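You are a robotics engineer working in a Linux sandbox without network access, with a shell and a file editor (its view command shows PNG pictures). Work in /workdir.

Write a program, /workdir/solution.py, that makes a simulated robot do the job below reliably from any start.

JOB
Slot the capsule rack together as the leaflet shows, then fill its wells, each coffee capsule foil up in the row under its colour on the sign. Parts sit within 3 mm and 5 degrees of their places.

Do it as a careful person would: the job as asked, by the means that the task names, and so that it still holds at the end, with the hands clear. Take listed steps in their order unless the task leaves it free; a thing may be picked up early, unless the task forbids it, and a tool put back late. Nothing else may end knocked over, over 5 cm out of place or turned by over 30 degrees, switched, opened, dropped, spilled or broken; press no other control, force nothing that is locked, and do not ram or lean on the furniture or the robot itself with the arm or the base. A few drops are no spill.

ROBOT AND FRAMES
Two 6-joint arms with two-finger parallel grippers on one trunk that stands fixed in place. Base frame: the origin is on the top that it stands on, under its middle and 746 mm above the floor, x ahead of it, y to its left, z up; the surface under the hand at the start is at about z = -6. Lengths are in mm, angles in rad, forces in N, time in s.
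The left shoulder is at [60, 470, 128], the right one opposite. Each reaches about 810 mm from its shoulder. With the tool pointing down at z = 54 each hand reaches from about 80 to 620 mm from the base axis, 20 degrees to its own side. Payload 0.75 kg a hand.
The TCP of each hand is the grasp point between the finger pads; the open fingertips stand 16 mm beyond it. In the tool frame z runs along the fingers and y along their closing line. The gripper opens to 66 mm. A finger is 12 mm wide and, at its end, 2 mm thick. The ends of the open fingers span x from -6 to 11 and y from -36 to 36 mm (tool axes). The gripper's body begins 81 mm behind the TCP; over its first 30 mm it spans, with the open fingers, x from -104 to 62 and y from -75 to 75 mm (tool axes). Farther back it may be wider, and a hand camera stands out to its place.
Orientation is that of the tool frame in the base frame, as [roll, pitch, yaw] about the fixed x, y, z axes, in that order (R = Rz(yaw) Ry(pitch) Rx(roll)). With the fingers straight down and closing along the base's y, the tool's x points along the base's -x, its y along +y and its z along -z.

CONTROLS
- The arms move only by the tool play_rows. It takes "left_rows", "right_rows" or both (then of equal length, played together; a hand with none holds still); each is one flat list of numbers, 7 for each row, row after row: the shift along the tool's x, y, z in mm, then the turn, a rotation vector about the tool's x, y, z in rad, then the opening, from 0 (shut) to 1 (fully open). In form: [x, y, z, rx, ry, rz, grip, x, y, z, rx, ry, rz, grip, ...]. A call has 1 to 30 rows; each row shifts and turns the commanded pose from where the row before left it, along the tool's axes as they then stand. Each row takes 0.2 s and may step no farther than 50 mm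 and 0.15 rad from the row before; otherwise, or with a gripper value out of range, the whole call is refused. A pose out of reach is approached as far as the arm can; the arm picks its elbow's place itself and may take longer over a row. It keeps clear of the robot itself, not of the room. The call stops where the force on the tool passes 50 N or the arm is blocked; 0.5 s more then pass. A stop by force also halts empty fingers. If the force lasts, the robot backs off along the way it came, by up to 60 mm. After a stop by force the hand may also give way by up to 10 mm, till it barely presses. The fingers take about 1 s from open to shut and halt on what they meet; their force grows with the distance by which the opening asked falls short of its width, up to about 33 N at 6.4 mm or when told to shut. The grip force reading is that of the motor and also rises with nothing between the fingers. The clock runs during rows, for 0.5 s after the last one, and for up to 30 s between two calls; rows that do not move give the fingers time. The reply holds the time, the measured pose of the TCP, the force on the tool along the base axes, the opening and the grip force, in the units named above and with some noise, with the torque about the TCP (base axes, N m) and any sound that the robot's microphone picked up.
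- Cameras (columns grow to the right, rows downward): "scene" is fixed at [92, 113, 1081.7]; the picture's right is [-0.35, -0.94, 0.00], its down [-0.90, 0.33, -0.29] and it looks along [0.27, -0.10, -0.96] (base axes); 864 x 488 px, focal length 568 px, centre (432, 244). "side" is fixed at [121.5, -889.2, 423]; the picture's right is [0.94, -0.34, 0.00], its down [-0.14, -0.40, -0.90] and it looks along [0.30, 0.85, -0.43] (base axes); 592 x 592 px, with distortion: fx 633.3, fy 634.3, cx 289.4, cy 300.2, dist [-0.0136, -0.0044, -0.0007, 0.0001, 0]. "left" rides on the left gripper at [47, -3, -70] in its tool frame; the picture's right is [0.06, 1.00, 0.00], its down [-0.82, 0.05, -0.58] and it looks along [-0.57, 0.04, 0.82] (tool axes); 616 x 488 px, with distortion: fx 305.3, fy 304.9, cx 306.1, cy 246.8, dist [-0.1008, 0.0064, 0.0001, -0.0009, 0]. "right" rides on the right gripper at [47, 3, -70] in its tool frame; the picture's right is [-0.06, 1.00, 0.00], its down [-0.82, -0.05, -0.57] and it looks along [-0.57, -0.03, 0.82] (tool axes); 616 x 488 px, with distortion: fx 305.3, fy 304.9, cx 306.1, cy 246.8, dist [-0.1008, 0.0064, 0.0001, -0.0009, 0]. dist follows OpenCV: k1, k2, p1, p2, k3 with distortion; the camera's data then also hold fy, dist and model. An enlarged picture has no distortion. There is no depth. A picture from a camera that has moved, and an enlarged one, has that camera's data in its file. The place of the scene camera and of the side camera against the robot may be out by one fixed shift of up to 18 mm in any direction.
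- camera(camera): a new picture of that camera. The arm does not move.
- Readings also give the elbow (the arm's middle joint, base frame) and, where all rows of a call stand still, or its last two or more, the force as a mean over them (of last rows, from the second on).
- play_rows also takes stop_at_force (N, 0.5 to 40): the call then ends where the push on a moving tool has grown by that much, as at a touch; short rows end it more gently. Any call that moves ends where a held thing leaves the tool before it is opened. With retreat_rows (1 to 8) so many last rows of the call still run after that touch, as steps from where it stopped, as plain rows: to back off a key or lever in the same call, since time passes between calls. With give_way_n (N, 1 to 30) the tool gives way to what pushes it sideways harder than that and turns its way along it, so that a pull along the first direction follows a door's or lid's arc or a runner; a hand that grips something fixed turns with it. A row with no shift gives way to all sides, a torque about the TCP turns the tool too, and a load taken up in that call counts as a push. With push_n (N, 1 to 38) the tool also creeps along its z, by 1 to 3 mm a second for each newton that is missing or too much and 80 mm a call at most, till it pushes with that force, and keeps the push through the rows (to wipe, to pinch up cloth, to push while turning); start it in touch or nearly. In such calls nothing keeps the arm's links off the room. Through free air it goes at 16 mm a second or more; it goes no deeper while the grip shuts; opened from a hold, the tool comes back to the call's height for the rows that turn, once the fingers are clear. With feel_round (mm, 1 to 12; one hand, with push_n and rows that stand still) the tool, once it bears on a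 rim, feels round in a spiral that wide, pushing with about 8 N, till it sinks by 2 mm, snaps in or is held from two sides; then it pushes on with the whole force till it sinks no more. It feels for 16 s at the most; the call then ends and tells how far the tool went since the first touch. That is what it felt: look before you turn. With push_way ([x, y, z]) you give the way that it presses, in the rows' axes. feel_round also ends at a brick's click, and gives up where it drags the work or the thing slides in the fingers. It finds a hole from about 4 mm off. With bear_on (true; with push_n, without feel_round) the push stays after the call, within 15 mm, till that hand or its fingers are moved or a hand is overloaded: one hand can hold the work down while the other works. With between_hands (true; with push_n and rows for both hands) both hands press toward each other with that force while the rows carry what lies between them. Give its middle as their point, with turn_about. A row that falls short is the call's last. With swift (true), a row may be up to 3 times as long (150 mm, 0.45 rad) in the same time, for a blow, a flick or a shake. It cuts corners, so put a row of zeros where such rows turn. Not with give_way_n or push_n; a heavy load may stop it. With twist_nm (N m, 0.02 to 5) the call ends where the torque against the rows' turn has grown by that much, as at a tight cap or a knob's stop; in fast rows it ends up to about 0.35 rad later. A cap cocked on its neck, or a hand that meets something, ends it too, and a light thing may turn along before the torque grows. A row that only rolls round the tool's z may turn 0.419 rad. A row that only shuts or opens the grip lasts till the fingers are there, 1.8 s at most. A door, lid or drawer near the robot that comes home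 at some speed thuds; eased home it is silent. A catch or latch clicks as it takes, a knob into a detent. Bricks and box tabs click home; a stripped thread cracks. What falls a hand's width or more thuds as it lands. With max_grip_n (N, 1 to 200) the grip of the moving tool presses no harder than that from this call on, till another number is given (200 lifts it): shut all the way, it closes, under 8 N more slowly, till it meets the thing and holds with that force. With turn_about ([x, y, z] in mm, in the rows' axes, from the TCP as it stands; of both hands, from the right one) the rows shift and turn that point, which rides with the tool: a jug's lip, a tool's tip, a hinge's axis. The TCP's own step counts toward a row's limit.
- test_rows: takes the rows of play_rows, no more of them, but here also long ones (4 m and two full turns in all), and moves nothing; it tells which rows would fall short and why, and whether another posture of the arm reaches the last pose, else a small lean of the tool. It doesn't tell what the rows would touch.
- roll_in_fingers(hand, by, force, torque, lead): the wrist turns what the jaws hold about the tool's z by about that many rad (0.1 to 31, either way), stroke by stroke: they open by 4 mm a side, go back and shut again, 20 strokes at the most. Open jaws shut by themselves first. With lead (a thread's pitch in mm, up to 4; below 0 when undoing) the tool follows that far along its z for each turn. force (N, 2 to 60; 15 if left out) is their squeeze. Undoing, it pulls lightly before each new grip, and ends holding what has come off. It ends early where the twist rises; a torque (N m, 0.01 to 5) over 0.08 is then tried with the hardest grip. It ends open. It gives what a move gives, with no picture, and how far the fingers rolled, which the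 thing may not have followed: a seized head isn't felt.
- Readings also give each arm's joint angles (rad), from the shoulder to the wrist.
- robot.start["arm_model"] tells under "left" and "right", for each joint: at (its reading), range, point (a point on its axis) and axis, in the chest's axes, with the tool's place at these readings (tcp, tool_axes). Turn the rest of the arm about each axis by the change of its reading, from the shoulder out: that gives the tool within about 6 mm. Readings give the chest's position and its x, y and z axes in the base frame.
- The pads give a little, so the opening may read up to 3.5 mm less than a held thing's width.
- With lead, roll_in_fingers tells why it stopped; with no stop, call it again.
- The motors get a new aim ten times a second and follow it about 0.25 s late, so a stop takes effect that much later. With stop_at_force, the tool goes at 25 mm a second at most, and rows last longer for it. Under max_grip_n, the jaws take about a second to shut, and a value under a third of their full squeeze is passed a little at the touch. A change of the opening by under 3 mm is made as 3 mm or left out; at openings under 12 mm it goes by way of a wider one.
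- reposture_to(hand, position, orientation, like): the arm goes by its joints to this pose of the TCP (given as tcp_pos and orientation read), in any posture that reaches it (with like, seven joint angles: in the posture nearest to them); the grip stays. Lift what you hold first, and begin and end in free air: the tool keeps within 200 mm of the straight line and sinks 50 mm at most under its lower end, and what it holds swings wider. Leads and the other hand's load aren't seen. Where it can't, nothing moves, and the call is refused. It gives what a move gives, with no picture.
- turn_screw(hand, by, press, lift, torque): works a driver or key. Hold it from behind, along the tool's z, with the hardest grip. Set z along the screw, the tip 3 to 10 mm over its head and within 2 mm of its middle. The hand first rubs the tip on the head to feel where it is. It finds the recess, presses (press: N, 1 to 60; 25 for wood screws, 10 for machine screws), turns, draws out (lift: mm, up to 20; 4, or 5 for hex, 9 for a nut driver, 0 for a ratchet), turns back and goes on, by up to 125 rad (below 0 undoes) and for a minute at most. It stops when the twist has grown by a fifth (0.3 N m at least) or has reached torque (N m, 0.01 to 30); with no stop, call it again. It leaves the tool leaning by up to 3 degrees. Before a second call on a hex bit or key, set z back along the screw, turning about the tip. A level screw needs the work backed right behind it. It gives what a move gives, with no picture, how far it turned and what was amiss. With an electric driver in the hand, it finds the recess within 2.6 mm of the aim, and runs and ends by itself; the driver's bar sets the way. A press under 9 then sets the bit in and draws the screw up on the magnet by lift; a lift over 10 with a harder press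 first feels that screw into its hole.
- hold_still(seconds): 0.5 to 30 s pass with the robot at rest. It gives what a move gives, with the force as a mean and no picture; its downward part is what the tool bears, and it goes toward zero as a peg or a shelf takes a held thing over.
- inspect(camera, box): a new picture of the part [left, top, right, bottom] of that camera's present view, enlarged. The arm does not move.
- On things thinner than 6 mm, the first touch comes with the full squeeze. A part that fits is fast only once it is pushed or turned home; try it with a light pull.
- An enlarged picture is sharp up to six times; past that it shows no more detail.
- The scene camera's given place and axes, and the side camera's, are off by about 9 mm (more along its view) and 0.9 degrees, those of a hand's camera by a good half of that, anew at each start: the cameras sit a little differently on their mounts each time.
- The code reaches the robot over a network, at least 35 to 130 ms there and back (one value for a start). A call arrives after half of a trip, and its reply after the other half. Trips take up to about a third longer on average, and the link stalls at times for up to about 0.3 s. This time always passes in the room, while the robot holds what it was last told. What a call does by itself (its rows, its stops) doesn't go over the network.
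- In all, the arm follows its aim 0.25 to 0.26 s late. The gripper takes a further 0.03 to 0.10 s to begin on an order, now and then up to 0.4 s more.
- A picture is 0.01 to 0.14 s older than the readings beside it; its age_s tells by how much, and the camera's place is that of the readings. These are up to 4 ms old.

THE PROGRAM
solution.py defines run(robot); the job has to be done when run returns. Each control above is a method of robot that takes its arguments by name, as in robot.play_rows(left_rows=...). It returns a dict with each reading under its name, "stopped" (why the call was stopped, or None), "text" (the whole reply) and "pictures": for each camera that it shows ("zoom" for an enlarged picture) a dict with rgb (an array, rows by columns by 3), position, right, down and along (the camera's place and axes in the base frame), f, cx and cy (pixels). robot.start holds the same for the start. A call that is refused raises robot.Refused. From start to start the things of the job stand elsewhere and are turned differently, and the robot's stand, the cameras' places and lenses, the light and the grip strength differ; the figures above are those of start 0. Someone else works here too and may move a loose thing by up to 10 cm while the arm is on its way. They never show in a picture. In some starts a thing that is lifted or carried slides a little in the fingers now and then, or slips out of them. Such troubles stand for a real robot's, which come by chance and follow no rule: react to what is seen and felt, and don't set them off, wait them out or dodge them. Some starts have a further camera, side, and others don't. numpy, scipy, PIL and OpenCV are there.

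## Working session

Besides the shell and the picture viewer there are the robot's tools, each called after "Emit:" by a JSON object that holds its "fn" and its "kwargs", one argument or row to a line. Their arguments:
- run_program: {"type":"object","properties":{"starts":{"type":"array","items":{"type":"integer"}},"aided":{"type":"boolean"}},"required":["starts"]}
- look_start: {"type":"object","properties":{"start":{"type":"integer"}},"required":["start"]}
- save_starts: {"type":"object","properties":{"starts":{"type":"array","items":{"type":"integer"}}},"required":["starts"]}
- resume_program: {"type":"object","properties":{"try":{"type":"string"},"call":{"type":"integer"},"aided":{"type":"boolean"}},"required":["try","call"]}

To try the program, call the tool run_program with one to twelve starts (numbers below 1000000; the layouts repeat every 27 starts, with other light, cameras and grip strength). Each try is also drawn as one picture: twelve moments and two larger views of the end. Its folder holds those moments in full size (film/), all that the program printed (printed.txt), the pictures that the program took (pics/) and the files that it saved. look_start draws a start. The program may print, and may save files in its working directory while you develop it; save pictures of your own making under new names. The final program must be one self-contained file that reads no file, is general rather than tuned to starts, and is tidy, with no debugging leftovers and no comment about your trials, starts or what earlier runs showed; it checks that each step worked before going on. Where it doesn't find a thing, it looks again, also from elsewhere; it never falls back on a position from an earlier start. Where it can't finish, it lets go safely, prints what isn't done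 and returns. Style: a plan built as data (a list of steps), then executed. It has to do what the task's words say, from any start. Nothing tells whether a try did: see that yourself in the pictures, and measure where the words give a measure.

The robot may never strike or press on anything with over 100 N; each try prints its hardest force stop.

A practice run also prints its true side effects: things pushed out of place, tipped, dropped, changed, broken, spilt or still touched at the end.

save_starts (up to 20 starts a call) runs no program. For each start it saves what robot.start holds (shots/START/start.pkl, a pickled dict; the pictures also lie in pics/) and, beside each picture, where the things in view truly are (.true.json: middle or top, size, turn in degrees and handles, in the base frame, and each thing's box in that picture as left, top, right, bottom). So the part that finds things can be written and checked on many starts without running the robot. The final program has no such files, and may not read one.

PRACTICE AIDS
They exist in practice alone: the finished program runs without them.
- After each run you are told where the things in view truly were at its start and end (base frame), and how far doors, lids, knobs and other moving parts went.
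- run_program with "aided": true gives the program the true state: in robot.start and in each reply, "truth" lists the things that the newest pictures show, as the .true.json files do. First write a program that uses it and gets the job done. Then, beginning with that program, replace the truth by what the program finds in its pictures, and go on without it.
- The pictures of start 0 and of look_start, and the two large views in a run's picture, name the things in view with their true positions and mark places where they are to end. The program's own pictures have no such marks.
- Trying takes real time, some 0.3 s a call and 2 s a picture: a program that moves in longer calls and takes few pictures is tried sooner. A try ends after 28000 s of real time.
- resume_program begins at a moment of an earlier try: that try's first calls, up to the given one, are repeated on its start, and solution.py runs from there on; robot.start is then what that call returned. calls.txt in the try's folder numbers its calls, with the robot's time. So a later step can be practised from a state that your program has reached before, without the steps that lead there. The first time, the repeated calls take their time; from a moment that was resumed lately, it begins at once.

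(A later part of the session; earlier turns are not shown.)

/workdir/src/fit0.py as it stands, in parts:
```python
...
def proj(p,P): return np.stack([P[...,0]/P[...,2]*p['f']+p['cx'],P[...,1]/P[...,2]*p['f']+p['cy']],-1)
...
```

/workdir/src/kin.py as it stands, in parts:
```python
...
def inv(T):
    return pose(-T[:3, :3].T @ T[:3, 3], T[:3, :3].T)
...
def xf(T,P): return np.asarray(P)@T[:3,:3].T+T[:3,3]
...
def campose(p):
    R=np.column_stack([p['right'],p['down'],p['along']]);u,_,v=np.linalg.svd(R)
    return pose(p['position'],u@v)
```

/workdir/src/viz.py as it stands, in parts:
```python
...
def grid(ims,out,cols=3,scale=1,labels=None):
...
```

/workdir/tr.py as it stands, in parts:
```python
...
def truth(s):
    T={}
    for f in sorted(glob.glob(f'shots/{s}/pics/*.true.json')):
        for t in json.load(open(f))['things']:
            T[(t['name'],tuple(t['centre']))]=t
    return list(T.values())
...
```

```bash
cd /workdir && cat src/fit0.py && cat src/viz.py && cat tr.py && ls runs v
```

```text
from kin import *
import cv2
from scipy.optimize import least_squares
def proj(p,P): return np.stack([P[...,0]/P[...,2]*p['f']+p['cx'],P[...,1]/P[...,2]*p['f']+p['cy']],-1)
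def exp6(v): return pose(v[:3],rotm(v[3:]))
def log6(T): return np.r_[T[:3,3],rotvec(T[:3,:3])]
def loop(P): return [(P[i],P[(i+1)%len(P)]) for i in range(len(P))]
def foot_edges(g):
    gx,gw,y0,y1=g
    E=loop([[-125,-125,7],[125,-125,7],[125,125,7],[-125,125,7]])
    for s in(-1,1):E+=loop([[s*gx-gw/2,y0,7],[s*gx+gw/2,y0,7],[s*gx+gw/2,y1,7],[s*gx-gw/2,y1,7]])
    return np.array(E,float)
def draw(p,T,E,img=None,col=(0,255,0),k=1):
    if img is None: img=cv2.resize(p['rgb'],None,fx=k,fy=k,interpolation=cv2.INTER_CUBIC)
    for a,b in (proj(p,xf(T,E))*k-0.5)*16:
        if max(abs(a).max(),abs(b).max())<1e6: cv2.line(img,tuple(a.astype(int)),tuple(b.astype(int)),col,1,cv2.LINE_AA,4)
    return img

def box_edges(lo,hi):
    c=np.array([[x,y,z] for x in(lo[0],hi[0]) for y in(lo[1],hi[1]) for z in(lo[2],hi[2])],float)
    return [(c[i],c[j]) for i in range(8) for j in range(i) if bin(i^j).count('1')==1]
def hidden(o,P,B,shrink=0.08):
    """rays from o to P blocked by boxes B (n,2,3)"""
    d=P-o;d=np.where(abs(d)<1e-9,1e-9,d)[:,None]
    a=(B[None,:,0]+shrink-o)/d;b=(B[None,:,1]-shrink-o)/d
    t0=np.minimum(a,b).max(2);t1=np.maximum(a,b).min(2)
    return ((t0<t1)&(t0<1)&(t1>0)).any(1)
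def samples(p,T,E,B,step=6,mask=None,occ=()):
    C=xf(T,E);z=np.maximum(C[:,:,2].mean(1),40)
    U=proj(p,np.concatenate([C[...,:2],np.maximum(C[...,2:],30)],-1))
    n=np.clip(np.round(np.linalg.norm(U[:,1]-U[:,0],axis=1)/step),0,200).astype(int)
    e=np.repeat(np.arange(len(E)),n);t=(np.arange(n.sum())-np.repeat(np.cumsum(n)-n,n)+0.5)/n[e]
    D=E[e,1]-E[e,0];P=E[e,0]+D*t[:,None];D/=np.linalg.norm(D,axis=1)[:,None]
    C=xf(T,P);u=proj(p,C);h,w=p['rgb'].shape[:2]
    ok=(C[:,2]>25)&(u[:,0]>3)&(u[:,0]<w-3)&(u[:,1]>3)&(u[:,1]<h-3)&~hidden(inv(T)[:3,3],P,B)
    for To,Bo in occ: ok&=~hidden(inv(To)[:3,3],xf(inv(To),C),Bo,-0.5)
    if mask is not None: ok[ok]&=~mask[u[ok,1].astype(int),u[ok,0].astype(int)]
    return P[ok],D[ok],e[ok]
def lin(p,T,P,D):
    C=xf(T,P);u=proj(p,C);R=T[:3,:3]
    A=np.zeros((len(P),2,3));A[:,0,0]=A[:,1,1]=1;A[:,:,2]=-C[:,:2]/C[:,2:];A=(A*(p['f']/C[:,2])[:,None,None])@R
    t=np.einsum('nij,nj->ni',A,D);t/=np.linalg.norm(t,axis=1)[:,None]+1e-12
    J=np.concatenate([A,np.cross(P[:,None],A)],2)
    return u,np.stack([-t[:,1],t[:,0]],1),J
def prep(p):
    if 'img' not in p: p['img']=cv2.GaussianBlur(p['rgb'].astype(np.float32),(0,0),0.7)
    return p['img']
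def channels(p):
    if 'ch' in p: return p['ch']
    img=cv2.GaussianBlur(prep(p),(0,0),0.8)
    gx=cv2.Sobel(img,-1,1,0,scale=1/8);gy=cv2.Sobel(img,-1,0,1,scale=1/8)
    a=(gx*gx).sum(2);b=(gy*gy).sum(2);c=(gx*gy).sum(2)
    m=np.sqrt(np.sqrt((a-b)**2+4*c*c));th=0.5*np.arctan2(2*c,a-b)
    m=m*m/(cv2.dilate(m,np.ones((5,5)))**2+6**2)*(m/(m+8))
    p['ch']=[m*np.maximum(np.cos(2*(th-np.float32(k*np.pi/8))),0)**3 for k in range(8)]
    return p['ch']
def search(p,T,E,B,S,mask=None,occ=(),K=2500,keep=4):
    rng=np.random.default_rng(0)
    P,D,e=samples(p,T,E,B,8,mask,occ)
    if len(P)>250: i=rng.choice(len(P),250,False);P,D=P[i],D[i]
    u,n,J=lin(p,T,P,D);L=np.linalg.cholesky(S);JL=J@L
    spread=np.sqrt((JL**2).sum((1,2)).mean())
    o=np.round(np.arctan2(n[:,1],n[:,0])/(np.pi/8)).astype(int)%8
    G=np.einsum('nij,nik->jk',JL,JL)/len(P)
    Z=rng.normal(size=(K,6))*1.2;Z[0]=0;s=max(spread/5,1.5);h,w=p['rgb'].shape[:2]
    while True:
        k=int(s)*2+1
        C=np.stack([cv2.blur(cv2.dilate(c,np.ones((k,k))),(k,k)) for c in channels(p)]);C[:,[0,-1]]=0;C[:,:,[0,-1]]=0
        V=Z@L.T;Q=np.einsum('kij,nj->kni',T[:3,:3]@rotm(V[:,3:]),P)+xf(T,V[:,:3])[:,None]
        U=proj(p,Q).astype(int)
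        sc=C[o,U[...,1].clip(0,h-1),U[...,0].clip(0,w-1)].mean(1)-0.002*(Z**2).sum(1)
        Z=Z[np.argsort(-sc)]
        top=[]
        for z in Z[:400]:
            if not top or np.min(np.einsum('ki,ij,kj->k',d:=np.array(top)-z,G,d))>s*s*1.5: top.append(z)
            if len(top)==20:break
        top=np.array(top)
        if s<=1.5: return [T@exp6(L@z) for z in top[:keep]]
        N=np.linalg.cholesky(np.linalg.inv(G/(0.6*s)**2+2*np.eye(6)))
        Z=np.vstack([top,top[(rng.random(K)**2*len(top)).astype(int)]+rng.normal(size=(K,6))@N.T]);s=max(s*0.6,1.5)
def peaks(p,u,n,R,sig):
    d=np.arange(-R-2,R+3);t=np.stack([-n[:,1],n[:,0]],1)
    X=(u[:,None,None]+n[:,None,None]*d[:,None]+t[:,None,None]*np.array([-1.5,0,1.5])[:,None,None]-0.5).astype(np.float32).reshape(len(u),-1,2)
    V=cv2.remap(prep(p),X,None,cv2.INTER_LINEAR,borderMode=cv2.BORDER_REPLICATE).reshape(len(u),3,-1,3).mean(1)
    g=np.linalg.norm(V[:,2:]-V[:,:-2],axis=2)/2
    a,b,c=g[:,:-2],g[:,1:-1],g[:,2:]
    x=d[2:-2]+0.5*(a-c)/np.minimum(a+c-2*b,-1e-6)
    q=((b>=a)&(b>c))*b*b/(b*b+5**2)
    k=np.argmax(q*b**0.25*np.exp(-0.5*(np.clip(x,-99,99)/sig)**2),1);i=np.arange(len(u))
    return np.clip(x[i,k],-R-1,R+1),q[i,k]
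def refine(p,T,T0,E,B,S,mask=None,occ=(),sigs=(3,2.5,2,1.5,1,1,.7,.7)):
    Si=np.linalg.inv(S)
    for sig in sigs:
        P,D,e=samples(p,T,E,B,5,mask,occ)
        u,n,J=lin(p,T,P,D);J=np.einsum('ni,nij->nj',n,J)
        r,q=peaks(p,u,n,int(2*sig)+2,sig)
        w0=q/(0.3**2+np.bincount(e)[e]*0.2**2/2);x=np.zeros(6);pr=log6(inv(T0)@T)
        for _ in range(3):
            w=w0/(1+((r-J@x)/sig)**2)**2;H=(J.T*w)@J
            x=np.linalg.solve(H+Si,(J.T*w)@r-Si@pr)
        T=T@exp6(x)
    r=r-J@x
    return dict(T=T,H=H,score=(q*np.exp(-0.5*(r/0.7)**2)).mean(),r=r,q=q,e=e,u=u,n=n,P=P)
def fit(p,T0,E,B,S,mask=None,occ=()):
    return max((refine(p,T,T0,E,B,S,mask,occ) for T in search(p,T0,E,B,S,mask,occ)),key=lambda f:f['score'])
def adj(T):
    R=T[:3,:3];p=T[:3,3];A=np.zeros((6,6));A[:3,:3]=A[3:,3:]=R;A[:3,3:]=np.cross(p,R.T).T
    return A
def camcov(T,st,sr):
    A=adj(inv(T));return A@np.diag([st**2]*3+[sr**2]*3)@A.T
def foot(g=(95,14,-115,115)):
    E=list(foot_edges(g))+loop(np.array([[-125,-125,-7],[125,-125,-7],[125,125,-7],[-125,125,-7.]]))
    return np.array(E,float),np.array([[[-125,-125,-7],[125,125,7.]]])
def fingermask(p):
    h,w=p['rgb'].shape[:2];m=np.zeros((h,w),np.uint8)
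    for poly in ([[228,190],[228,235],[95,500],[-100,500],[-100,290]],[[368,200],[368,240],[470,500],[716,500],[716,340]]):
        u=(np.array(poly)-[301.9,247.8])/230.9*p['f']+[p['cx'],p['cy']];cv2.fillPoly(m,[u.astype(np.int32)],1)
    return m>0

def shapefit(model,g,views,sigs=(1.5,1,1,.7,.7),prior=3.0):
    """views: list of dict(p,T,mask,occ); refines g and poses"""
    g=np.array(g,float);g0=g.copy()
    for sig in sigs:
        E,B=model(g);dE=np.array([(model(g+0.01*np.eye(len(g))[i])[0]-E)/0.01 for i in range(len(g))])
        H=np.eye(len(g))/prior**2;b=(g0-g)/prior**2
        for v in views:
            f=refine(v['p'],v['T'],v['T'],E,B,np.diag([25]*3+[.01]*3),v.get('mask'),v.get('occ',()),(sig,sig));v['T']=f['T'];v['f']=f
            e=f['e'];D=E[e,1]-E[e,0];l=np.linalg.norm(D,axis=1);D/=l[:,None];t=(np.linalg.norm(f['P']-E[e,0],axis=1)/l)[:,None]
            u,n,J=lin(v['p'],f['T'],f['P'],D);J=np.einsum('ni,nij->nj',n,J)
            Jg=np.einsum('nj,gnj->ng',J[:,:3],dE[:,e,0]*(1-t)+dE[:,e,1]*t);r=f['r']
            w=f['q']/(0.3**2+np.bincount(e)[e]*0.2**2/2)/(1+(r/sig)**2)**2
            A=np.linalg.inv((J.T*w)@J+1e-3*np.eye(6));C=(Jg.T*w)@J
            H+=(Jg.T*w)@Jg-C@A@C.T;b+=(Jg.T*w)@r-C@A@((J.T*w)@r)
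        g=g+np.linalg.solve(H,b)
    return g,np.sqrt(np.diag(np.linalg.inv(H)))
import numpy as np,cv2
from PIL import Image
def grid(ims,out,cols=3,scale=1,labels=None):
    ims=[cv2.resize(np.ascontiguousarray(i),None,fx=scale,fy=scale,interpolation=cv2.INTER_AREA if scale<1 else cv2.INTER_CUBIC) for i in ims]
    h=max(i.shape[0] for i in ims);w=max(i.shape[1] for i in ims)
    M=np.zeros((h*((len(ims)+cols-1)//cols),w*cols,3),np.uint8)
    for k,i in enumerate(ims):
        if i.ndim==2:i=np.dstack([i]*3)
        cv2.putText(i,str(k if labels is None else labels[k]),(3,14),0,0.5,(255,0,0),2)
        M[k//cols*h:k//cols*h+i.shape[0],k%cols*w:k%cols*w+i.shape[1]]=i
    Image.fromarray(M).save(out)
import json,glob
def truth(s):
    T={}
    for f in sorted(glob.glob(f'shots/{s}/pics/*.true.json')):
        for t in json.load(open(f))['things']:
            T[(t['name'],tuple(t['centre']))]=t
    return list(T.values())
if __name__=='__main__':
  import pickle
  for s in range(30):
    T=truth(s); d=pickle.load(open(f'shots/{s}/start.pkl','rb'))
    f=lambda n:' '.join('(%d,%d,%d|%d%s)'%(*t['centre'],t['yaw'],'/t%d'%t['tilt'] if t['tilt'] else '') for t in T if t['name']==n)
    print(s,list(d['pictures']).__len__(),'F',f('slate foot'),'S',f('stepped side'),'R',f('cross rail'),'G',f('flavour sign'))
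    print('    SH',f('capsule shelf'),'C',sum(t['name']=='coffee capsule' for t in T),[(t['centre'],t['tilt']) for t in T if t['name']=='coffee capsule' and t['tilt']], {t['name'] for t in T}-{'slate foot','stepped side','cross rail','flavour sign','capsule shelf','coffee capsule'})
  print({(t['name'],tuple(t['size'])) for s in range(40) for t in truth(s)})
  print({k for s in range(40) for t in truth(s) for k in t})
runs:
003_start2
004_start2
005_start16
005_start3
006_start3
007_start12
007_start29
007_start3
007_start35
007_start6
007_start9

v:
005_start16.pkl
005_start16.png
005_start3.pkl
005_start3.png
a.png
b.png
c.png
cal.pkl
```

View /workdir/start0/pics/000_scene.png

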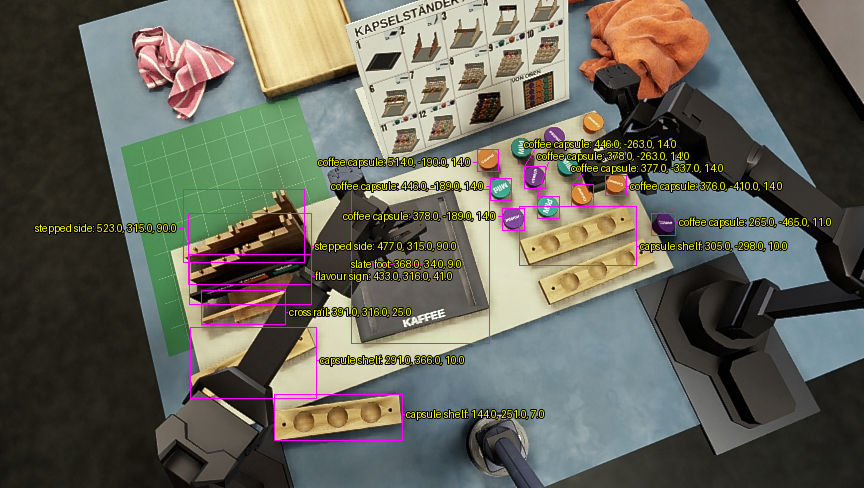

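View /workdir/start0/pics/000_side.png

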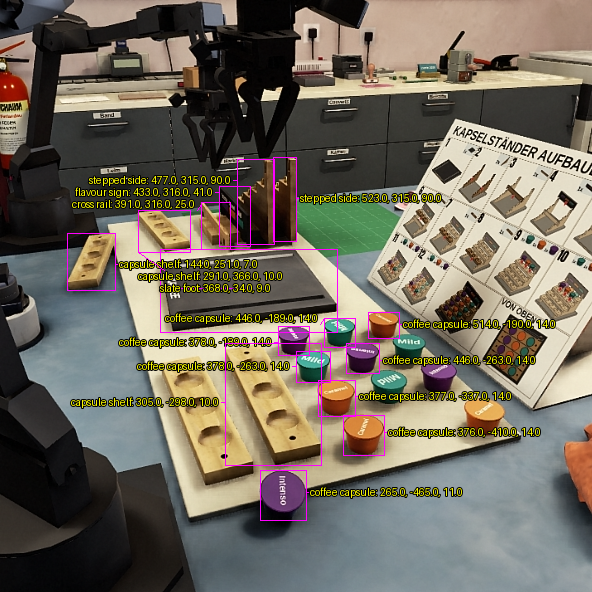

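```bash
cd /workdir && cat t3.py | head -40; echo ------; cat t5.py; echo ------; cat t6.py; echo -----; cat t8.py; echo ----; cat solution.py
```

```text
import sys;sys.path.insert(0,'/workdir/src')
import pickle,time;from fit0 import *;from dev import MOUNT
np.set_printoptions(precision=1,suppress=True,linewidth=170)
def grav(h,q):
    T,P,A=chain(h,q);z=T[:3,2];w=P[4];e=P[2];s=P[1]
    M=[((s+e)/2,0.8,1),((e+w)/2,0.8,2),(w+z*70+T[:3,0]*10,0.7,5)]
    return np.array([sum(A[j]@np.cross(c-P[j],[0,0,-m*9.81e-3]) for c,m,k in M if j<=k) for j in range(6)])
U=np.array([1,1,1,1e-3,1e-3,1e-3]);CAL={}
for run in ['005_start16','005_start3']:
  out=pickle.load(open(f'v/{run}.pkl','rb'))
  for h in SH:
    O=[o for o in out if o['h']==h]
    MOUNT[h]=exp6(np.mean([log6(inv(read(o['r'],h))@o['cam']) for o in O],0))
    for src in range(2):
      for o in O:
        o['q']=[ik(h,read(o['r'],h)),ik(h,o['cam']@inv(MOUNT[h]))][src];o['qc']=ik(h,o['cmd']);o['g']=grav(h,o['q'])
        o['L']=np.linalg.cholesky(o['f']['H']).T
      for mode in ([0] if src==0 else [0,1,2]):
        def res(x,raw=False):
            R=[]
            for o in O:
                q=o['q']+x[:6]*1e-3+(x[18:24]*o['g']*1e-3 if mode>0 else 0)+(x[24:30]*np.tanh(o['g']/0.05)*1e-3 if mode>1 else 0)
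                T=inv(fk(h,q)@MOUNT[h]@exp6(x[6:12]*U))@o['F']@exp6(x[12:18]*U)
                R.append(o['L']@log6(inv(o['f']['T'])@T))
            R=np.array(R)
            return R if raw else np.r_[(R/2).ravel(),x/np.r_[[50]*6,[5]*3,[10]*3,.5,.5,.5,.5,.5,8,[50]*12]]
        x=least_squares(res,np.zeros(30),loss='soft_l1').x
        if mode==0 and src==0:CAL[run,h]=(x[:6]*1e-3,MOUNT[h]@exp6(x[6:12]*U))
        print(h,src,mode,res(x,1).std(0),'off',x[:6],'mount',x[6:12],*(('flex',x[18:24],'lash',x[24:]) if mode else ()))
pickle.dump(CAL,open('v/cal.pkl','wb'))
print(np.diag(O[0]['f']['H'])**-.5*1e3)
------
import sys;sys.path.insert(0,'/workdir/src')
import pickle,time;from viz import *;from fit0 import *;from dev import DOWN
np.set_printoptions(precision=2,suppress=True,linewidth=170)
D,L,S=pickle.load(open('runs/006_start3/data.pkl','rb'));CAL=pickle.load(open('v/cal.pkl','rb'))
NOM={'left':exp6([48.24,-2.71,-70.75,-.49,-.4615,1.4595]),'right':exp6([46.98,3.28,-69.61,-.4691,-.4983,1.5748])}
def cam(d):
    h=d['cam'];o,M=CAL['005_start3',h];return fk(h,ik(h,campose(d['p'])@inv(NOM[h]))+o)@M
def tool(d):
    return fk('left',ik('left',read(d['r'],'left'))+CAL['005_start3','left'][0])
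def rect(p,T,y,xr,zr,k,ax=1):
    X,Z=np.meshgrid(np.arange(xr[0]*k,xr[1]*k)/k,np.arange(zr[1]*k,zr[0]*k,-1)/k)
    u=proj(p,xf(T,np.stack([X,X*0+y,Z] if ax==1 else [X,Z,X*0+y],-1)))-0.5
    im=cv2.remap(p['rgb'],u.astype(np.float32),None,cv2.INTER_CUBIC)
    im=(255*(im/255)**0.6).astype(np.uint8)
    im[(X%10==0)&(Z%1==0)|(Z%10==0)&(X%1==0)]=(0,255,255)
    for x in range(-200,200,20): cv2.putText(im,str(x),(int((x-xr[0])*k),im.shape[0]-4),0,.4,(255,255,0));cv2.putText(im,str(x),(22,int((zr[1]-x)*k)),0,.4,(255,255,0))
    return im
def pnp(p,P,u):
    K=np.array([[p['f'],0,p['cx']],[0,p['f'],p['cy']],[0,0,1]])
if __name__=='__main__':
  ims=[]
  for i,gp,y,zr in((18,[30,0,-15],-6,(-90,150)),(30,[0,0,14],-3,(-25,215)),(42,[0,0,24],-3,(-40,45))):
    d=D[i];T=inv(cam(d))@tool(d)@inv(pose(gp,DOWN@rz(np.pi)))
    ims.append(rect(d['p'],T,y,(-130,130),zr if i!=30 else (-25,25),5))
  Image.fromarray(np.vstack(ims)).save('v/a.png')
------
from t5 import *
def prism(poly,t):
    a=np.array([[x,-t/2,z] for x,z in poly]);b=a*[1,-1,1]
    return loop(a)+loop(b)+list(zip(a,b))
def side(g):
    x1,x2,x3,x4,z1,z2,z3,z4,s0,s1,sz,p0,p1,pz=g[:14]
    poly=[(-114,-80),(-114,z1),(x1,z1),(x1,z2),(x2,z2),(x2,z3),(s0,z3),(s0,sz),(s1,sz),(s1,z3),(x3,z3),(x3,z4),(x4,z4),(x4,80),(p0,80),(p0,pz),(p1,pz),(p1,80),(114,80),(114,-80)]
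    B=[[[a[0],-6,-80],[b[0],6,a[1]]] for a,b in zip(poly[1:-1:2],poly[2::2])]+[[[-114,-6,-80],[114,6,z1]]]
    return np.array(prism(poly,12),float),np.array(B,float)
def bar(H):
    def m(g):
        c,w,d=g;a,b=c-w/2,c+w/2;z=-H/2
        poly=[(-113,-z),(-113,z),(-b,z),(-b,z+d),(-a,z+d),(-a,z),(a,z),(a,z+d),(b,z+d),(b,z),(113,z),(113,-z)]
        return np.array(prism(poly,6),float),np.array([[[p[0],-3,p[1]],[q[0],3,-z]] for p,q in zip(poly[1:-1:2],poly[2::2])],float)
    return m
ims=[]
for i0,gp,m,g,y,zr in((18,[30,0,-15],side,[-61,-8,41,95,-45,-22,1,24,-1,6,-14,102,109,56],-6,(-85,85)),(30,[0,0,14],bar(30),[96,13,15],-3,(-18,18)),(42,[0,0,24],bar(62),[96,13,8],-3,(-34,14))):
    V=[];corr=np.eye(4)
    for i in range(i0,i0+7):
        d=D[i];T0=inv(cam(d))@tool(d)@inv(pose(gp,DOWN@rz(np.pi)));p=d['p']
        f=fit(p,T0@corr,*m(g),np.diag([5,2,3,.01,.03,.01] if i==i0 else [.7]*3+[.004]*3)**2,fingermask(p))
        if i==i0:
            V0=[dict(p=p,T=f['T'],mask=fingermask(p))];g,_=shapefit(m,g,V0,(4,4,3,3,2,2,1,1));f=V0[0]['f'];corr=inv(T0)@f['T'];print(log6(corr)*[1,1,1,1e3,1e3,1e3])
        V.append(dict(p=p,T=f['T'],mask=fingermask(p)))
    print(*shapefit(m,g,V,(3,2,2,1.5,1,1,.7,.7)),np.array([v['f']['score'] for v in V]),sep='\n')
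    R=[rect(v['p'],v['T'],0 if i0==18 else y,(-118,118),zr,8) for v in V[:5]];im=R[0]
    for r in R[1:]: k=cv2.erode((r.sum(2)>0).astype(np.uint8),np.ones((15,15)))>0;im[k]=r[k]
    ims.append(im)
Image.fromarray(np.vstack(ims)).save('v/a.png')
def circle(c,r,n=24): return loop([np.array(c)+[r*np.cos(a),r*np.sin(a),0] for a in np.arange(n)*2*np.pi/n])
def shelf(g):
    hx,hr,wx,wr,hy=g
    return np.array(box_edges([-113,-25,-8],[113,25,8])+circle([hx,hy,8],hr,8)+circle([-hx,hy,8],hr,8)+sum([circle([x*wx,0,8],wr) for x in(-1,0,1)],[])),np.array([[[-113,-25,-8],[113,25,8.]]])
V=[]
for i,t in zip((5,6,7),[t for t in S['truth'] if t['name']=='capsule shelf']):
    p=D[i]['p'];T=inv(campose(p))@pose(t['centre'],rz(np.radians(t['yaw'])));g=[96,3.7,60,18.5,0]
    f=fit(p,T,*shelf(g),np.diag([12,12,10,.02,.02,.02])**2);V.append(dict(p=p,T=f['T']))
print(shapefit(shelf,g,V,(3,2,2,1,1,1)),[v['f']['score'] for v in V])
exec(open('t2.py').read().split('for run')[0]);V=[]
for i in range(5):
    p=D[i]['p'];t=S['truth'][0];T=inv(campose(p))@pose(t['centre'],rz(np.radians(t['yaw'])));g=[96,13.5,-115,115,9,14]
    if i==0: p4=D[4]['p'];T4=fit(p4,T,*foot2(g),np.diag([12,12,10,.02,.02,.02])**2)['T']
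    f=fit(p,T4,*foot2(g),np.diag([.5,.5,1,.002,.002,.002])**2);V.append(dict(p=p,T=f['T']))
print(shapefit(foot2,g,V,(2,2,1,1,1)),[v['f']['score'] for v in V])
-----
from t5 import *
import fit0
def foot3(g):
    gx,gw,y1,gd,b,bz=g;gx=95
    o=125-b
    E=loop(np.array([[-o,-o,7-b],[o,-o,7-b],[o,o,7-b],[-o,o,7-b]]))+list(foot_edges([gx,gw,-y1,y1])[4:])+loop(np.array([[-o,-o,-7+bz],[o,-o,-7+bz],[o,o,-7+bz],[-o,o,-7+bz]]))+list(foot_edges([gx,gw,-y1,y1])[4:]-[0,0,gd])
    B=[[[-o,-o,-7+bz],[o,o,7-gd]],[[-o,-o,0-5],[o,-y1,7-b]],[[-o,y1,-5],[o,o,7-b]],[[-o,-o,-5],[-gx-gw/2,o,7-b]],[[gx+gw/2,-o,-5],[o,o,7-b]],[[-gx+gw/2,-o,-5],[gx-gw/2,o,7-b]]]
    return np.array(E,float),np.array(B,float)
g=[95,13,114.5,9,.4,.4]
for s in (3,6,29):
    D,L,S=pickle.load(open(f'runs/007_start{s}/data.pkl','rb'));t=S['truth'][0];F=pose(t['centre'],rz(np.radians(t['yaw'])))
    for c in ('left','right','scene'):
        V=[]
        for d in D:
            if d['tag'] in('foot','footz') and d['cam']==c:
                p=d['p'];T0=inv(campose(p))@F;m=fingermask(p) if c!='scene' else None
                V.append(dict(p=p,mask=m,T=fit(p,T0,*foot3(g),camcov(T0,6,.04 if c!='scene' else .012),m)['T']));del p['ch']
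        o=''
        for gam in (1,1.6,2.2):
            for v in V: v['p']['img']=cv2.GaussianBlur((255*(v['p']['rgb']/255)**gam).astype(np.float32),(0,0),.7)
            o+=str(shapefit(foot3,g,V,(1.5,1,1,.7,.7))[0][1:])
        print(s,c,o)
D,L,S=pickle.load(open('runs/006_start3/data.pkl','rb'))
grid([D[0]['p']['rgb'][260:390,410:570],D[3]['p']['rgb'][90:220,350:510],D[5]['p']['rgb'][0:130,620:780],D[30+1]['p']['rgb'][0:130,380:540],D[17]['p']['rgb'][260:390,210:370],D[49]['p']['rgb'][270:400,432:592]],'v/a.png',3,3.5)
----
import sys;sys.path.insert(0,'/workdir/src')
from dev import *
from fit0 import proj
import os
def run(robot):
    A={h:Arm(robot,h) for h in SH};D=[]
    TR={}
    for t in robot.start['truth']: TR.setdefault(t['name'],[]).append(pose(t['centre'],rz(np.radians(t['yaw']))))
    def snap(h,tag,cam=None,box=None):
        cam=cam or h
        p=robot.inspect(camera=cam,box=box)['pictures']['zoom'] if box else robot.camera(camera=cam)['pictures'][cam]
        D.append(dict(h=h,tag=tag,cam=cam,p=p,r=A[h].log[-1][2],cmd=A[h].cmd.copy()))
    def zoom(tag,P,k,cam='scene'):
        p=robot.start['pictures'][cam];u=proj(p,xf(inv(campose(p)),P));h,w=p['rgb'].shape[:2];s=np.array([w,h])/k/2
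        u=np.clip(u,s,np.array([w,h])-s)
        snap('left',tag,cam,[float(x) for x in (*(u-s),*(u+s))])
    park=np.array([0,-0.7,1.75,0,1.9,0.])
    for h,a in A.items():
        a.rep(pose(a.T[:3,3]+[-40,0,60],DOWN));a.movej(park);a.movej(np.array([1.4*(1 if h=='left' else -1),-.2,1.5,0,1.7,0]))
    F=TR['slate foot'][0][:3,3]
    snap('left','scene','scene');zoom('all',F,1);zoom('footz',F,2.5);zoom('holder',TR['flavour sign'][0][:3,3]+[20,0,30],2.5)
    for S in TR['capsule shelf']: zoom('shelf',S[:3,3],4)
    rng=np.random.default_rng(0)
    for h,a in A.items():
        n=0
        a.movej(park)
        while n<14:
            c=F+rng.uniform([-250,-250,150],[100,250,350])
            T=viewpose(h,c,F,rng.uniform(0,6.28),0.4);q=ik(h,T)
            if q is None or q[2]<0.4 or q[4]<0.3 or np.any(q<LO+0.1) or np.any(q>HI-0.1): continue
            H=xf(T,HULL)
            if H[:,2].min()<(215 if h=='left' and H[:,1].max()>190 else 80) or H[:,0].max()>560: continue
            q0=ik(h,a.cmd)
            if any(((H:=xf(fk(h,q0+(q-q0)*t),HULL))[:,2].min()<(205 if h=='left' and H[:,1].max()>190 and H[:,0].max()>420 else 70)) or H[:,0].max()>600 for t in np.linspace(0,1,15)): continue
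            a.movej(q,2);snap(h,'foot',box=[60,0,556,390]);n+=1
        q=ik(h,pose([300,300*(1 if h=='left' else -1),200],DOWN));a.movej(q)
        for g in (1,.5,0,1):
            a.g=g;a.play([a.cmd]*2);snap(h,'finger',box=[170,110,440,324])
        a.movej(park)
    if os.getcwd().endswith('start3'):
        a=A['left'];r=A['right']
        q=findview('right',[250,-260,300],[250,200,280],45);r.movej(q)
        for yaw in (0,np.pi/2):
            a.movej(ik('left',pose([250,200,190],rz(yaw)@DOWN))-pickle.load(open('/workdir/v/cal.pkl','rb'))['005_start3','left'][0])
            for g in (0,1):
                a.g=g;a.play([a.cmd]*2);snap('left','shape','right',[170,20,440,234])
        snap('left','shape','right',[0,0,616,488])
        a.movej(park)
        q=findview('right',F+[-30,-150,220],F,45);r.movej(q)
        for d in [-3]*14+[3]*16:
            q=q+d*1e-3;r.play([fk('right',q)]);snap('right','step',box=[140,0,470,260]);r.play([r.cmd]*3);snap('right','step',box=[140,0,470,260])
    pickle.dump((D,{h:a.log for h,a in A.items()},robot.start),open('data.pkl','wb'))
```

```bash
cd /workdir && python -c "
from tr import *
import pickle
for s in range(27):
    T=truth(s)
    f=lambda n:' '.join('(%d,%d|%d%s)'%(*t['centre'][:2],t['yaw'],'/t%d'%t['tilt'] if t['tilt'] else '') for t in T if t['name']==n)
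    print(s,'F',f('slate foot'),'G',f('flavour sign'),'SH',f('capsule shelf'))
"; python - <<'E'
import pickle,sys
sys.path.insert(0,'/workdir/src')
from viz import grid
ims=[]
for s in (3,6,9,12,29,35):
    D,logs,st=pickle.load(open(f'/workdir/runs/007_start{s}/data.pkl','rb'))
    for d in D:
        if d['tag']=='all': ims.append(d['p']['rgb'])
grid(ims,'/workdir/v/a.png',2)
E
```

```text
0 F (368,34|-95) G (433,316|-91) SH (144,251|-103/t5) (291,366|96) (305,-298|-92)
1 F (377,61|-17) G (457,356|-90) SH (341,356|-89) (172,316|178/t3) (336,-259|-91)
2 F (431,45|-90) G (480,345|-91) SH (259,410|32) (200,248|13/t3) (348,-267|-92)
3 F (332,24|-90) G (413,333|-90) SH (297,334|-89) (92,235|-55/t3) (291,-281|-91)
4 F (369,62|-86) G (430,377|-86) SH (314,369|-85) (149,259|95) (350,-245|-87)
5 F (337,-15|-77) G (435,317|-85) SH (316,368|99) (237,297|-87) (362,-305|-86)
6 F (357,81|-90) G (440,390|-90) SH (290,365|83) (193,378|89/t16) (316,-224|-91)
7 F (340,50|-94) G (442,354|-94) SH (327,362|-93) (243,363|-96) (278,-251|-95)
8 F (348,102|-92) G (442,408|-92) SH (326,413|-91) (211,404|-89) (296,-201|-93)
9 F (465,84|-177) G (450,404|-87) SH (335,397|-85) (233,422|-105) (367,-217|-88)
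10 F (358,-8|-93) G (453,298|-93) SH (337,304|-91) (199,247|130/t5) (305,-311|-94)
11 F (338,69|-178) G (433,347|-84) SH (318,334|-82) (68,297|-18) (380,-278|-85)
12 F (453,84|175) G (483,342|-95) SH (368,351|-93) (224,259|69/t8) (311,-261|-96)
13 F (424,11|-80) G (451,291|-91) SH (335,293|-89) (152,208|-67/t4) (322,-322|-92)
14 F (340,24|-78) G (445,329|-90) SH (329,330|-89) (229,379|89) (320,-285|-91)
15 F (455,55|-95) G (473,373|-90) SH (357,372|-88) (188,321|-164/t3) (356,-243|-91)
16 F (342,106|3) G (407,368|-91) SH (291,370|-89) (129,316|-179/t3) (276,-245|-92)
17 F (395,41|169) G (445,314|-92) SH (329,319|-91) (80,248|97) (300,-296|-93)
18 F (361,83|-97) G (478,381|-97) SH (363,395|-95) (260,386|-103) (285,-215|-98)
19 F (446,77|-176) G (428,339|-84) SH (312,327|-82) (174,215|116/t6) (374,-285|-85)
20 F (398,30|-112) G (459,329|-88) SH (343,325|-87) (95,222|42) (359,-290|-89)
21 F (383,83|-2) G (471,342|-91) SH (313,372|89) (233,371|-94) (339,-271|-92)
22 F (377,55|-97) G (495,353|-97) SH (382,345|81) (218,330|-177/t3) (301,-243|-98)
23 F (383,49|-93) G (479,354|-93) SH (363,360|-91) (192,305|176/t3) (328,-254|-94)
24 F (384,85|-83) G (428,403|-83) SH (312,389|-82) (231,374|-85) (380,-222|-84)
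25 F (336,-11|-91) G (420,298|-91) SH (304,299|-89) (127,270|-28/t3) (292,-316|-92)
26 F (376,44|-2) G (447,315|-90) SH (331,315|-89) (197,237|-90/t16) (323,-300|-91)
```

View /workdir/v/a.png

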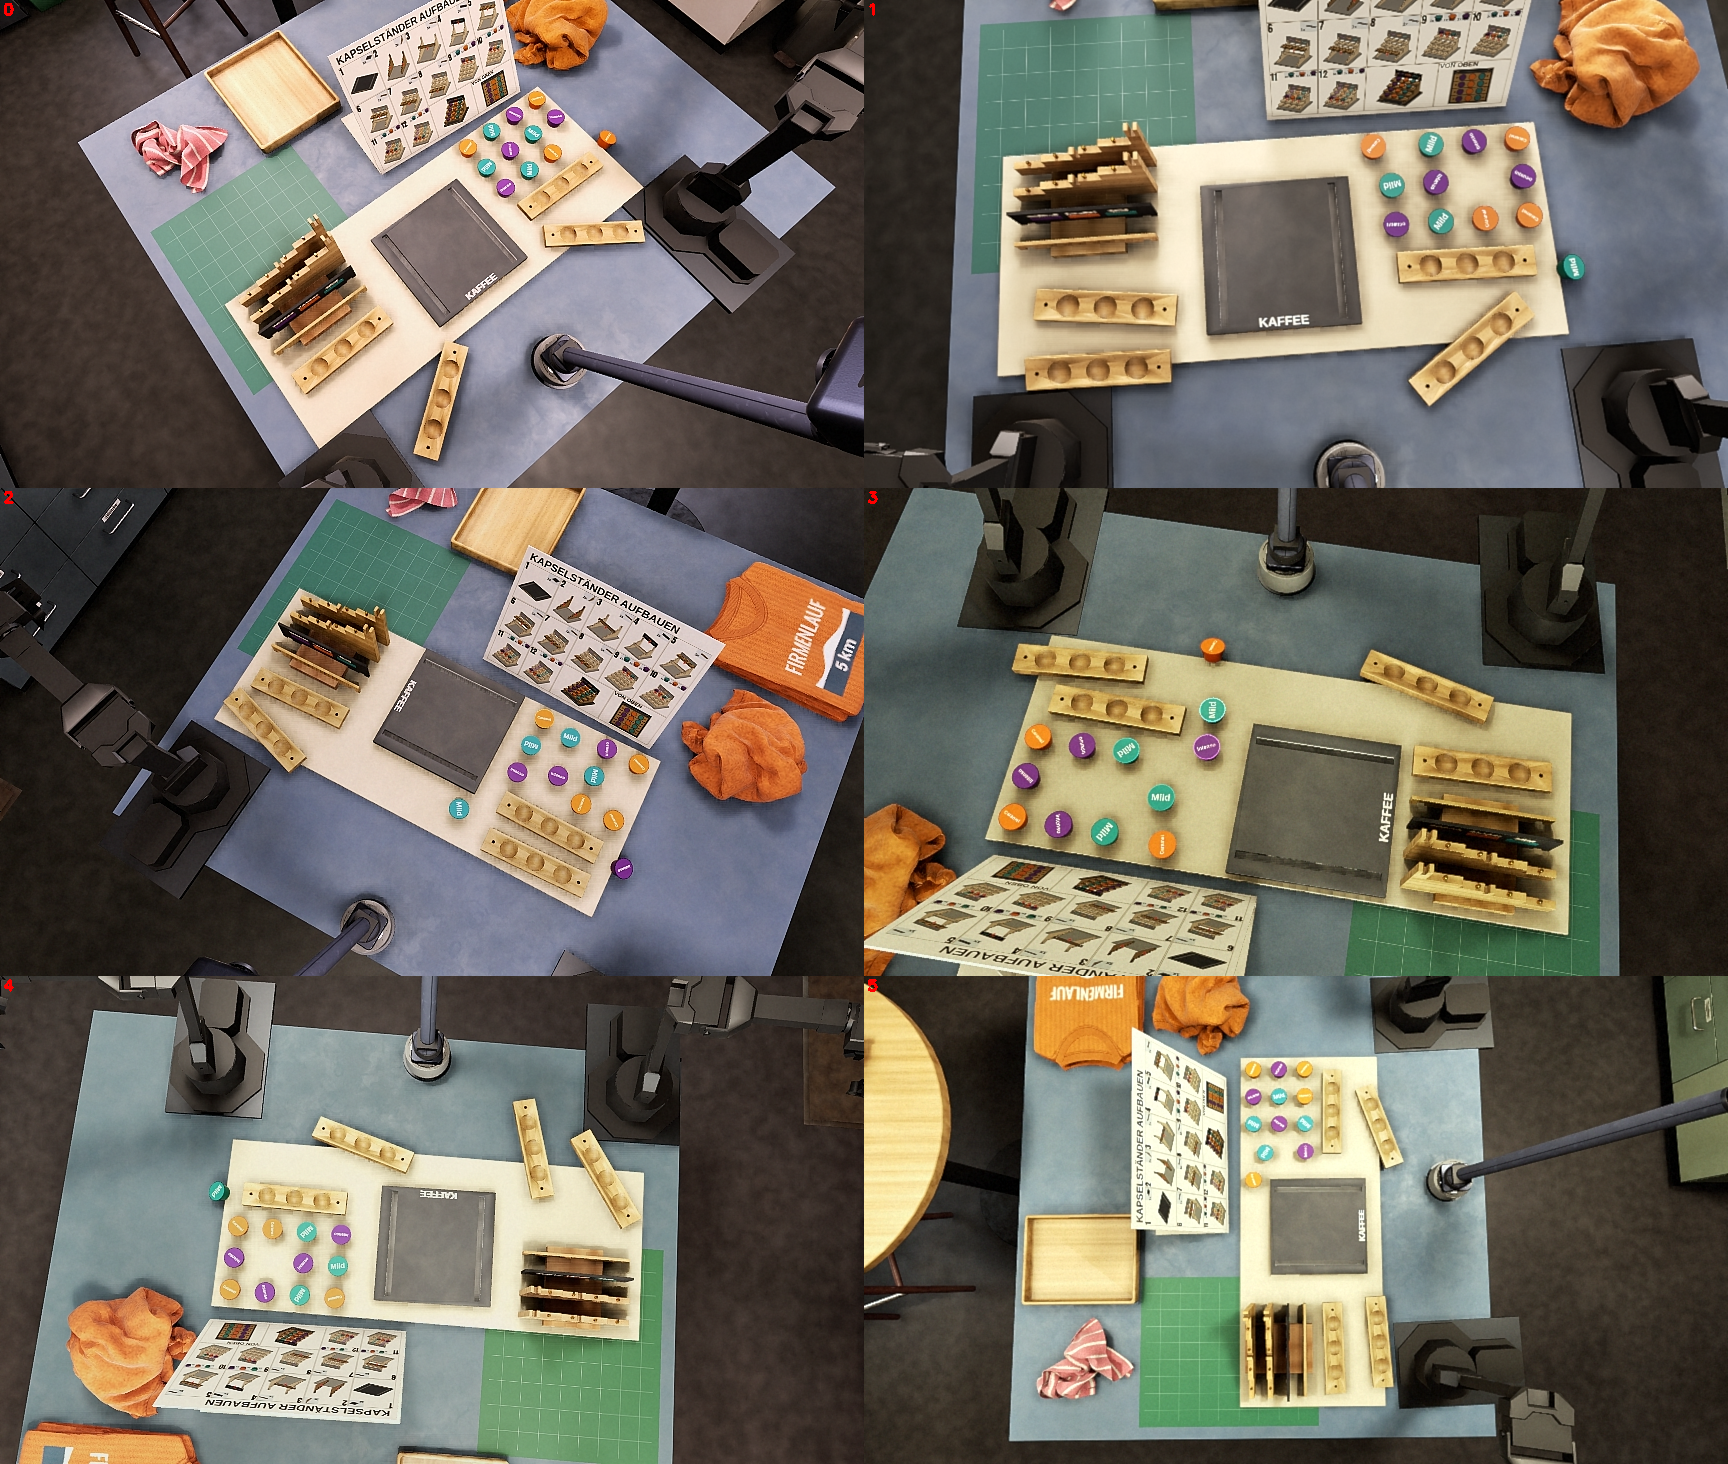

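```bash
cd /workdir
ls runs/003_start2/pics runs/004_start2/pics | grep png | tr '\n' ' '; python - <<'E'
import pickle,sys
sys.path.insert(0,'/workdir/src')
from viz import *
for r in ('005_start3','006_start3'):
    D,logs,st=pickle.load(open(f'/workdir/runs/{r}/data.pkl','rb'))
    print([(i,d['tag'],d['cam'][0]) for i,d in enumerate(D) if d['tag']!='foot'])
D,logs,st=pickle.load(open(f'/workdir/runs/005_start3/data.pkl','rb'))
ims=[d['p']['rgb'] for d in D if d['tag'].startswith('hold')]
grid(ims[:6],'/workdir/v/a.png',3)
E
```

```text
000_left.png 000_right.png 000_scene.png 000_side.png 001_zoom.png 002_zoom.png 003_zoom.png 004_zoom.png 005_zoom.png 006_zoom.png 007_zoom.png 000_left.png 000_right.png 000_scene.png 000_side.png 072_left.png 073_zoom.png 075_left.png 076_zoom.png 078_scene.png [(0, 'scene', 's'), (27, 'holder', 'l'), (28, 'holder', 'l'), (29, 'holder', 'l'), (30, 'holder', 'l'), (31, 'holder', 'l'), (32, 'holder', 'l'), (33, 'holder', 'l'), (34, 'holder', 'l'), (35, 'holder', 'l'), (36, 'holder', 'l'), (37, 'holder', 'l'), (38, 'holder', 'l'), (39, 'holder', 'l'), (40, 'holder', 'l'), (41, 'holder', 'l'), (42, 'holder', 'l'), (43, 'holder', 'l'), (44, 'holder', 'l'), (45, 'holder', 'l'), (46, 'holder', 'l'), (47, 'holder', 'l')]
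[(0, 'footz', 's'), (1, 'footz', 's'), (2, 'footz', 's'), (3, 'footz', 's'), (5, 'shelf', 's'), (6, 'shelf', 's'), (7, 'shelf', 's'), (8, 'holder', 's'), (9, 'caps', 's'), (10, 'shelfh', 'r'), (11, 'shelfh', 'r'), (12, 'shelfh', 'r'), (13, 'caph', 'r'), (14, 'pre', 'l'), (15, 'at', 'l'), (16, 'shut', 'l'), (17, 'up', 'l'), (18, 'stepped side', 'r'), (19, 'stepped side', 'r'), (20, 'stepped side', 'r'), (21, 'stepped side', 'r'), (22, 'stepped side', 'r'), (23, 'stepped side', 'r'), (24, 'stepped side', 'r'), (25, 'stepped side', 's'), (26, 'pre', 'l'), (27, 'at', 'l'), (28, 'shut', 'l'), (29, 'up', 'l'), (30, 'cross rail', 'r'), (31, 'cross rail', 'r'), (32, 'cross rail', 'r'), (33, 'cross rail', 'r'), (34, 'cross rail', 'r'), (35, 'cross rail', 'r'), (36, 'cross rail', 'r'), (37, 'cross rail', 's'), (38, 'pre', 'l'), (39, 'at', 'l'), (40, 'shut', 'l'), (41, 'up', 'l'), (42, 'flavour sign', 'r'), (43, 'flavour sign', 'r'), (44, 'flavour sign', 'r'), (45, 'flavour sign', 'r'), (46, 'flavour sign', 'r'), (47, 'flavour sign', 'r'), (48, 'flavour sign', 'r'), (49, 'flavour sign', 's')]
```

View /workdir/v/a.png

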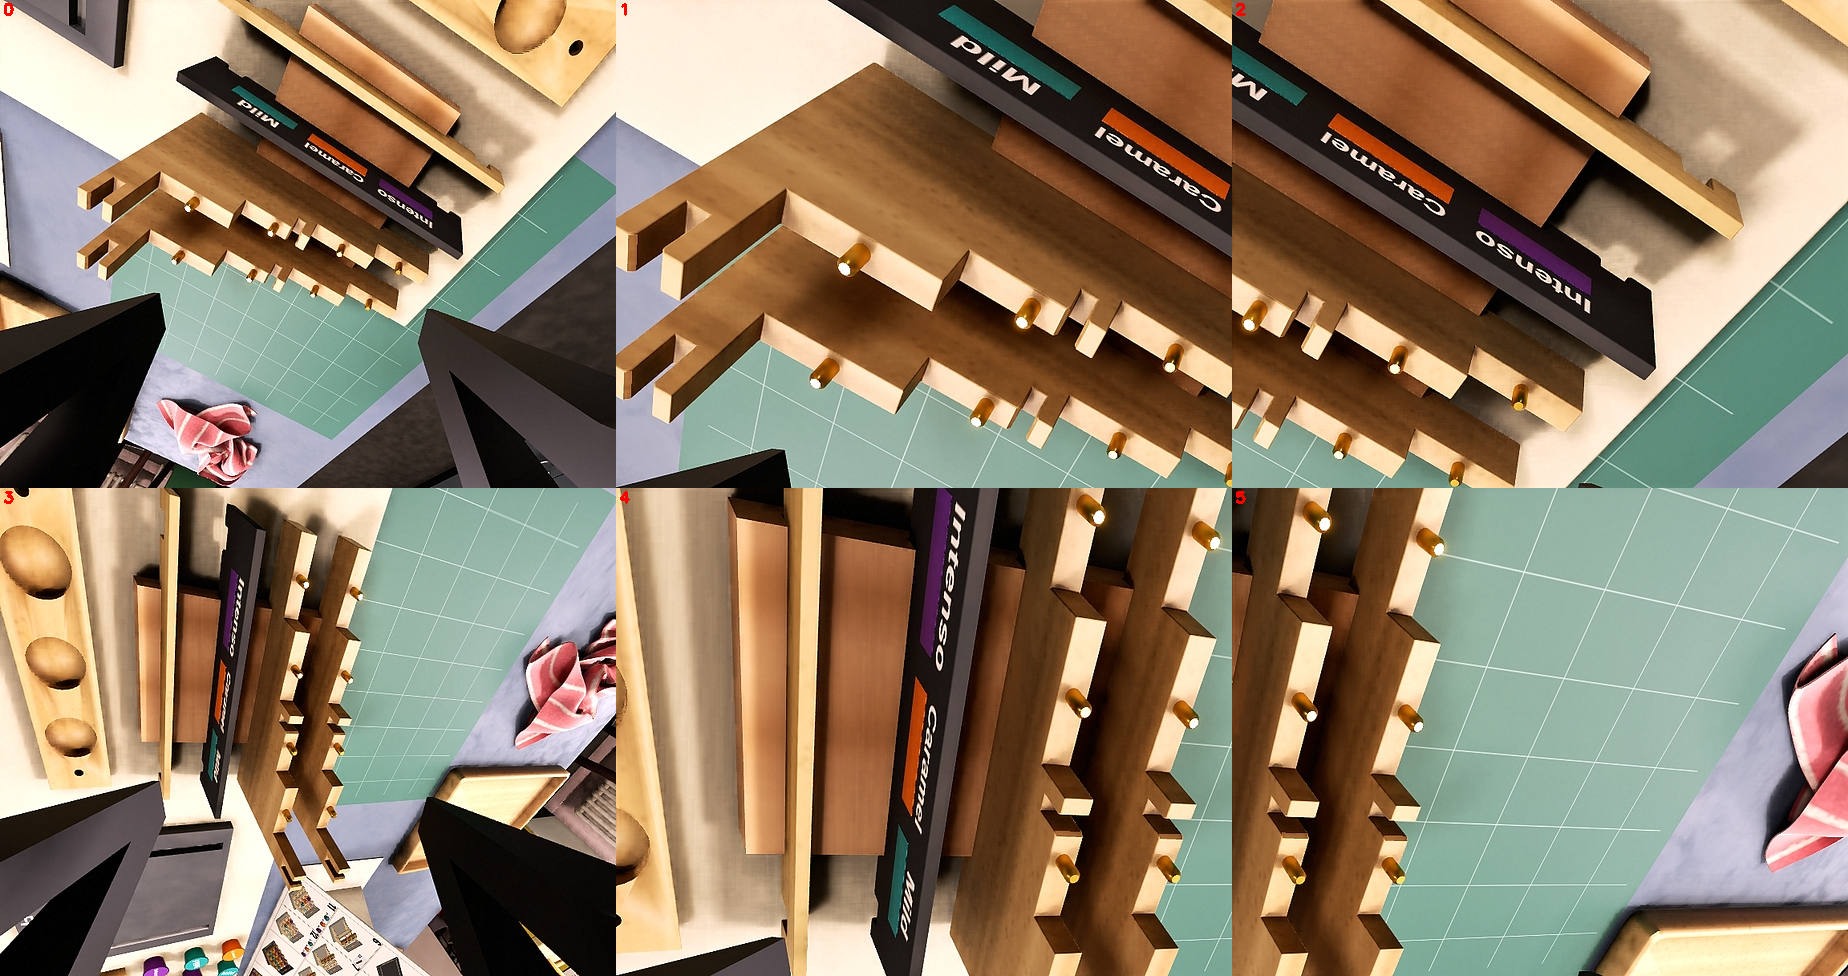

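```bash
cd /workdir && python - <<'E'
import pickle,sys
sys.path.insert(0,'/workdir/src')
from viz import *
from fit0 import *
ims=[np.array(Image.open(f'runs/003_start2/pics/00{i}_zoom.png').convert('RGB')) for i in (1,2)]
grid(ims,'/workdir/v/a.png',2)
ims=[]
for s in range(27):
    p=pickle.load(open(f'shots/{s}/start.pkl','rb'))['pictures']['scene']
    X,Y=np.meshgrid(np.arange(900,-20,-4.),np.arange(600,-600,-4.),indexing='ij')
    u=proj(p,xf(inv(campose(p)),np.stack([X,Y,X*0],-1)))-.5
    im=cv2.remap(p['rgb'],u.astype(np.float32),None,cv2.INTER_LINEAR)
    im[(X%200==0)&(Y%20==0)]=(255,0,0)
    ims.append(im)
grid(ims,'/workdir/v/b.png',6)
E
```

```text
(no output)
```

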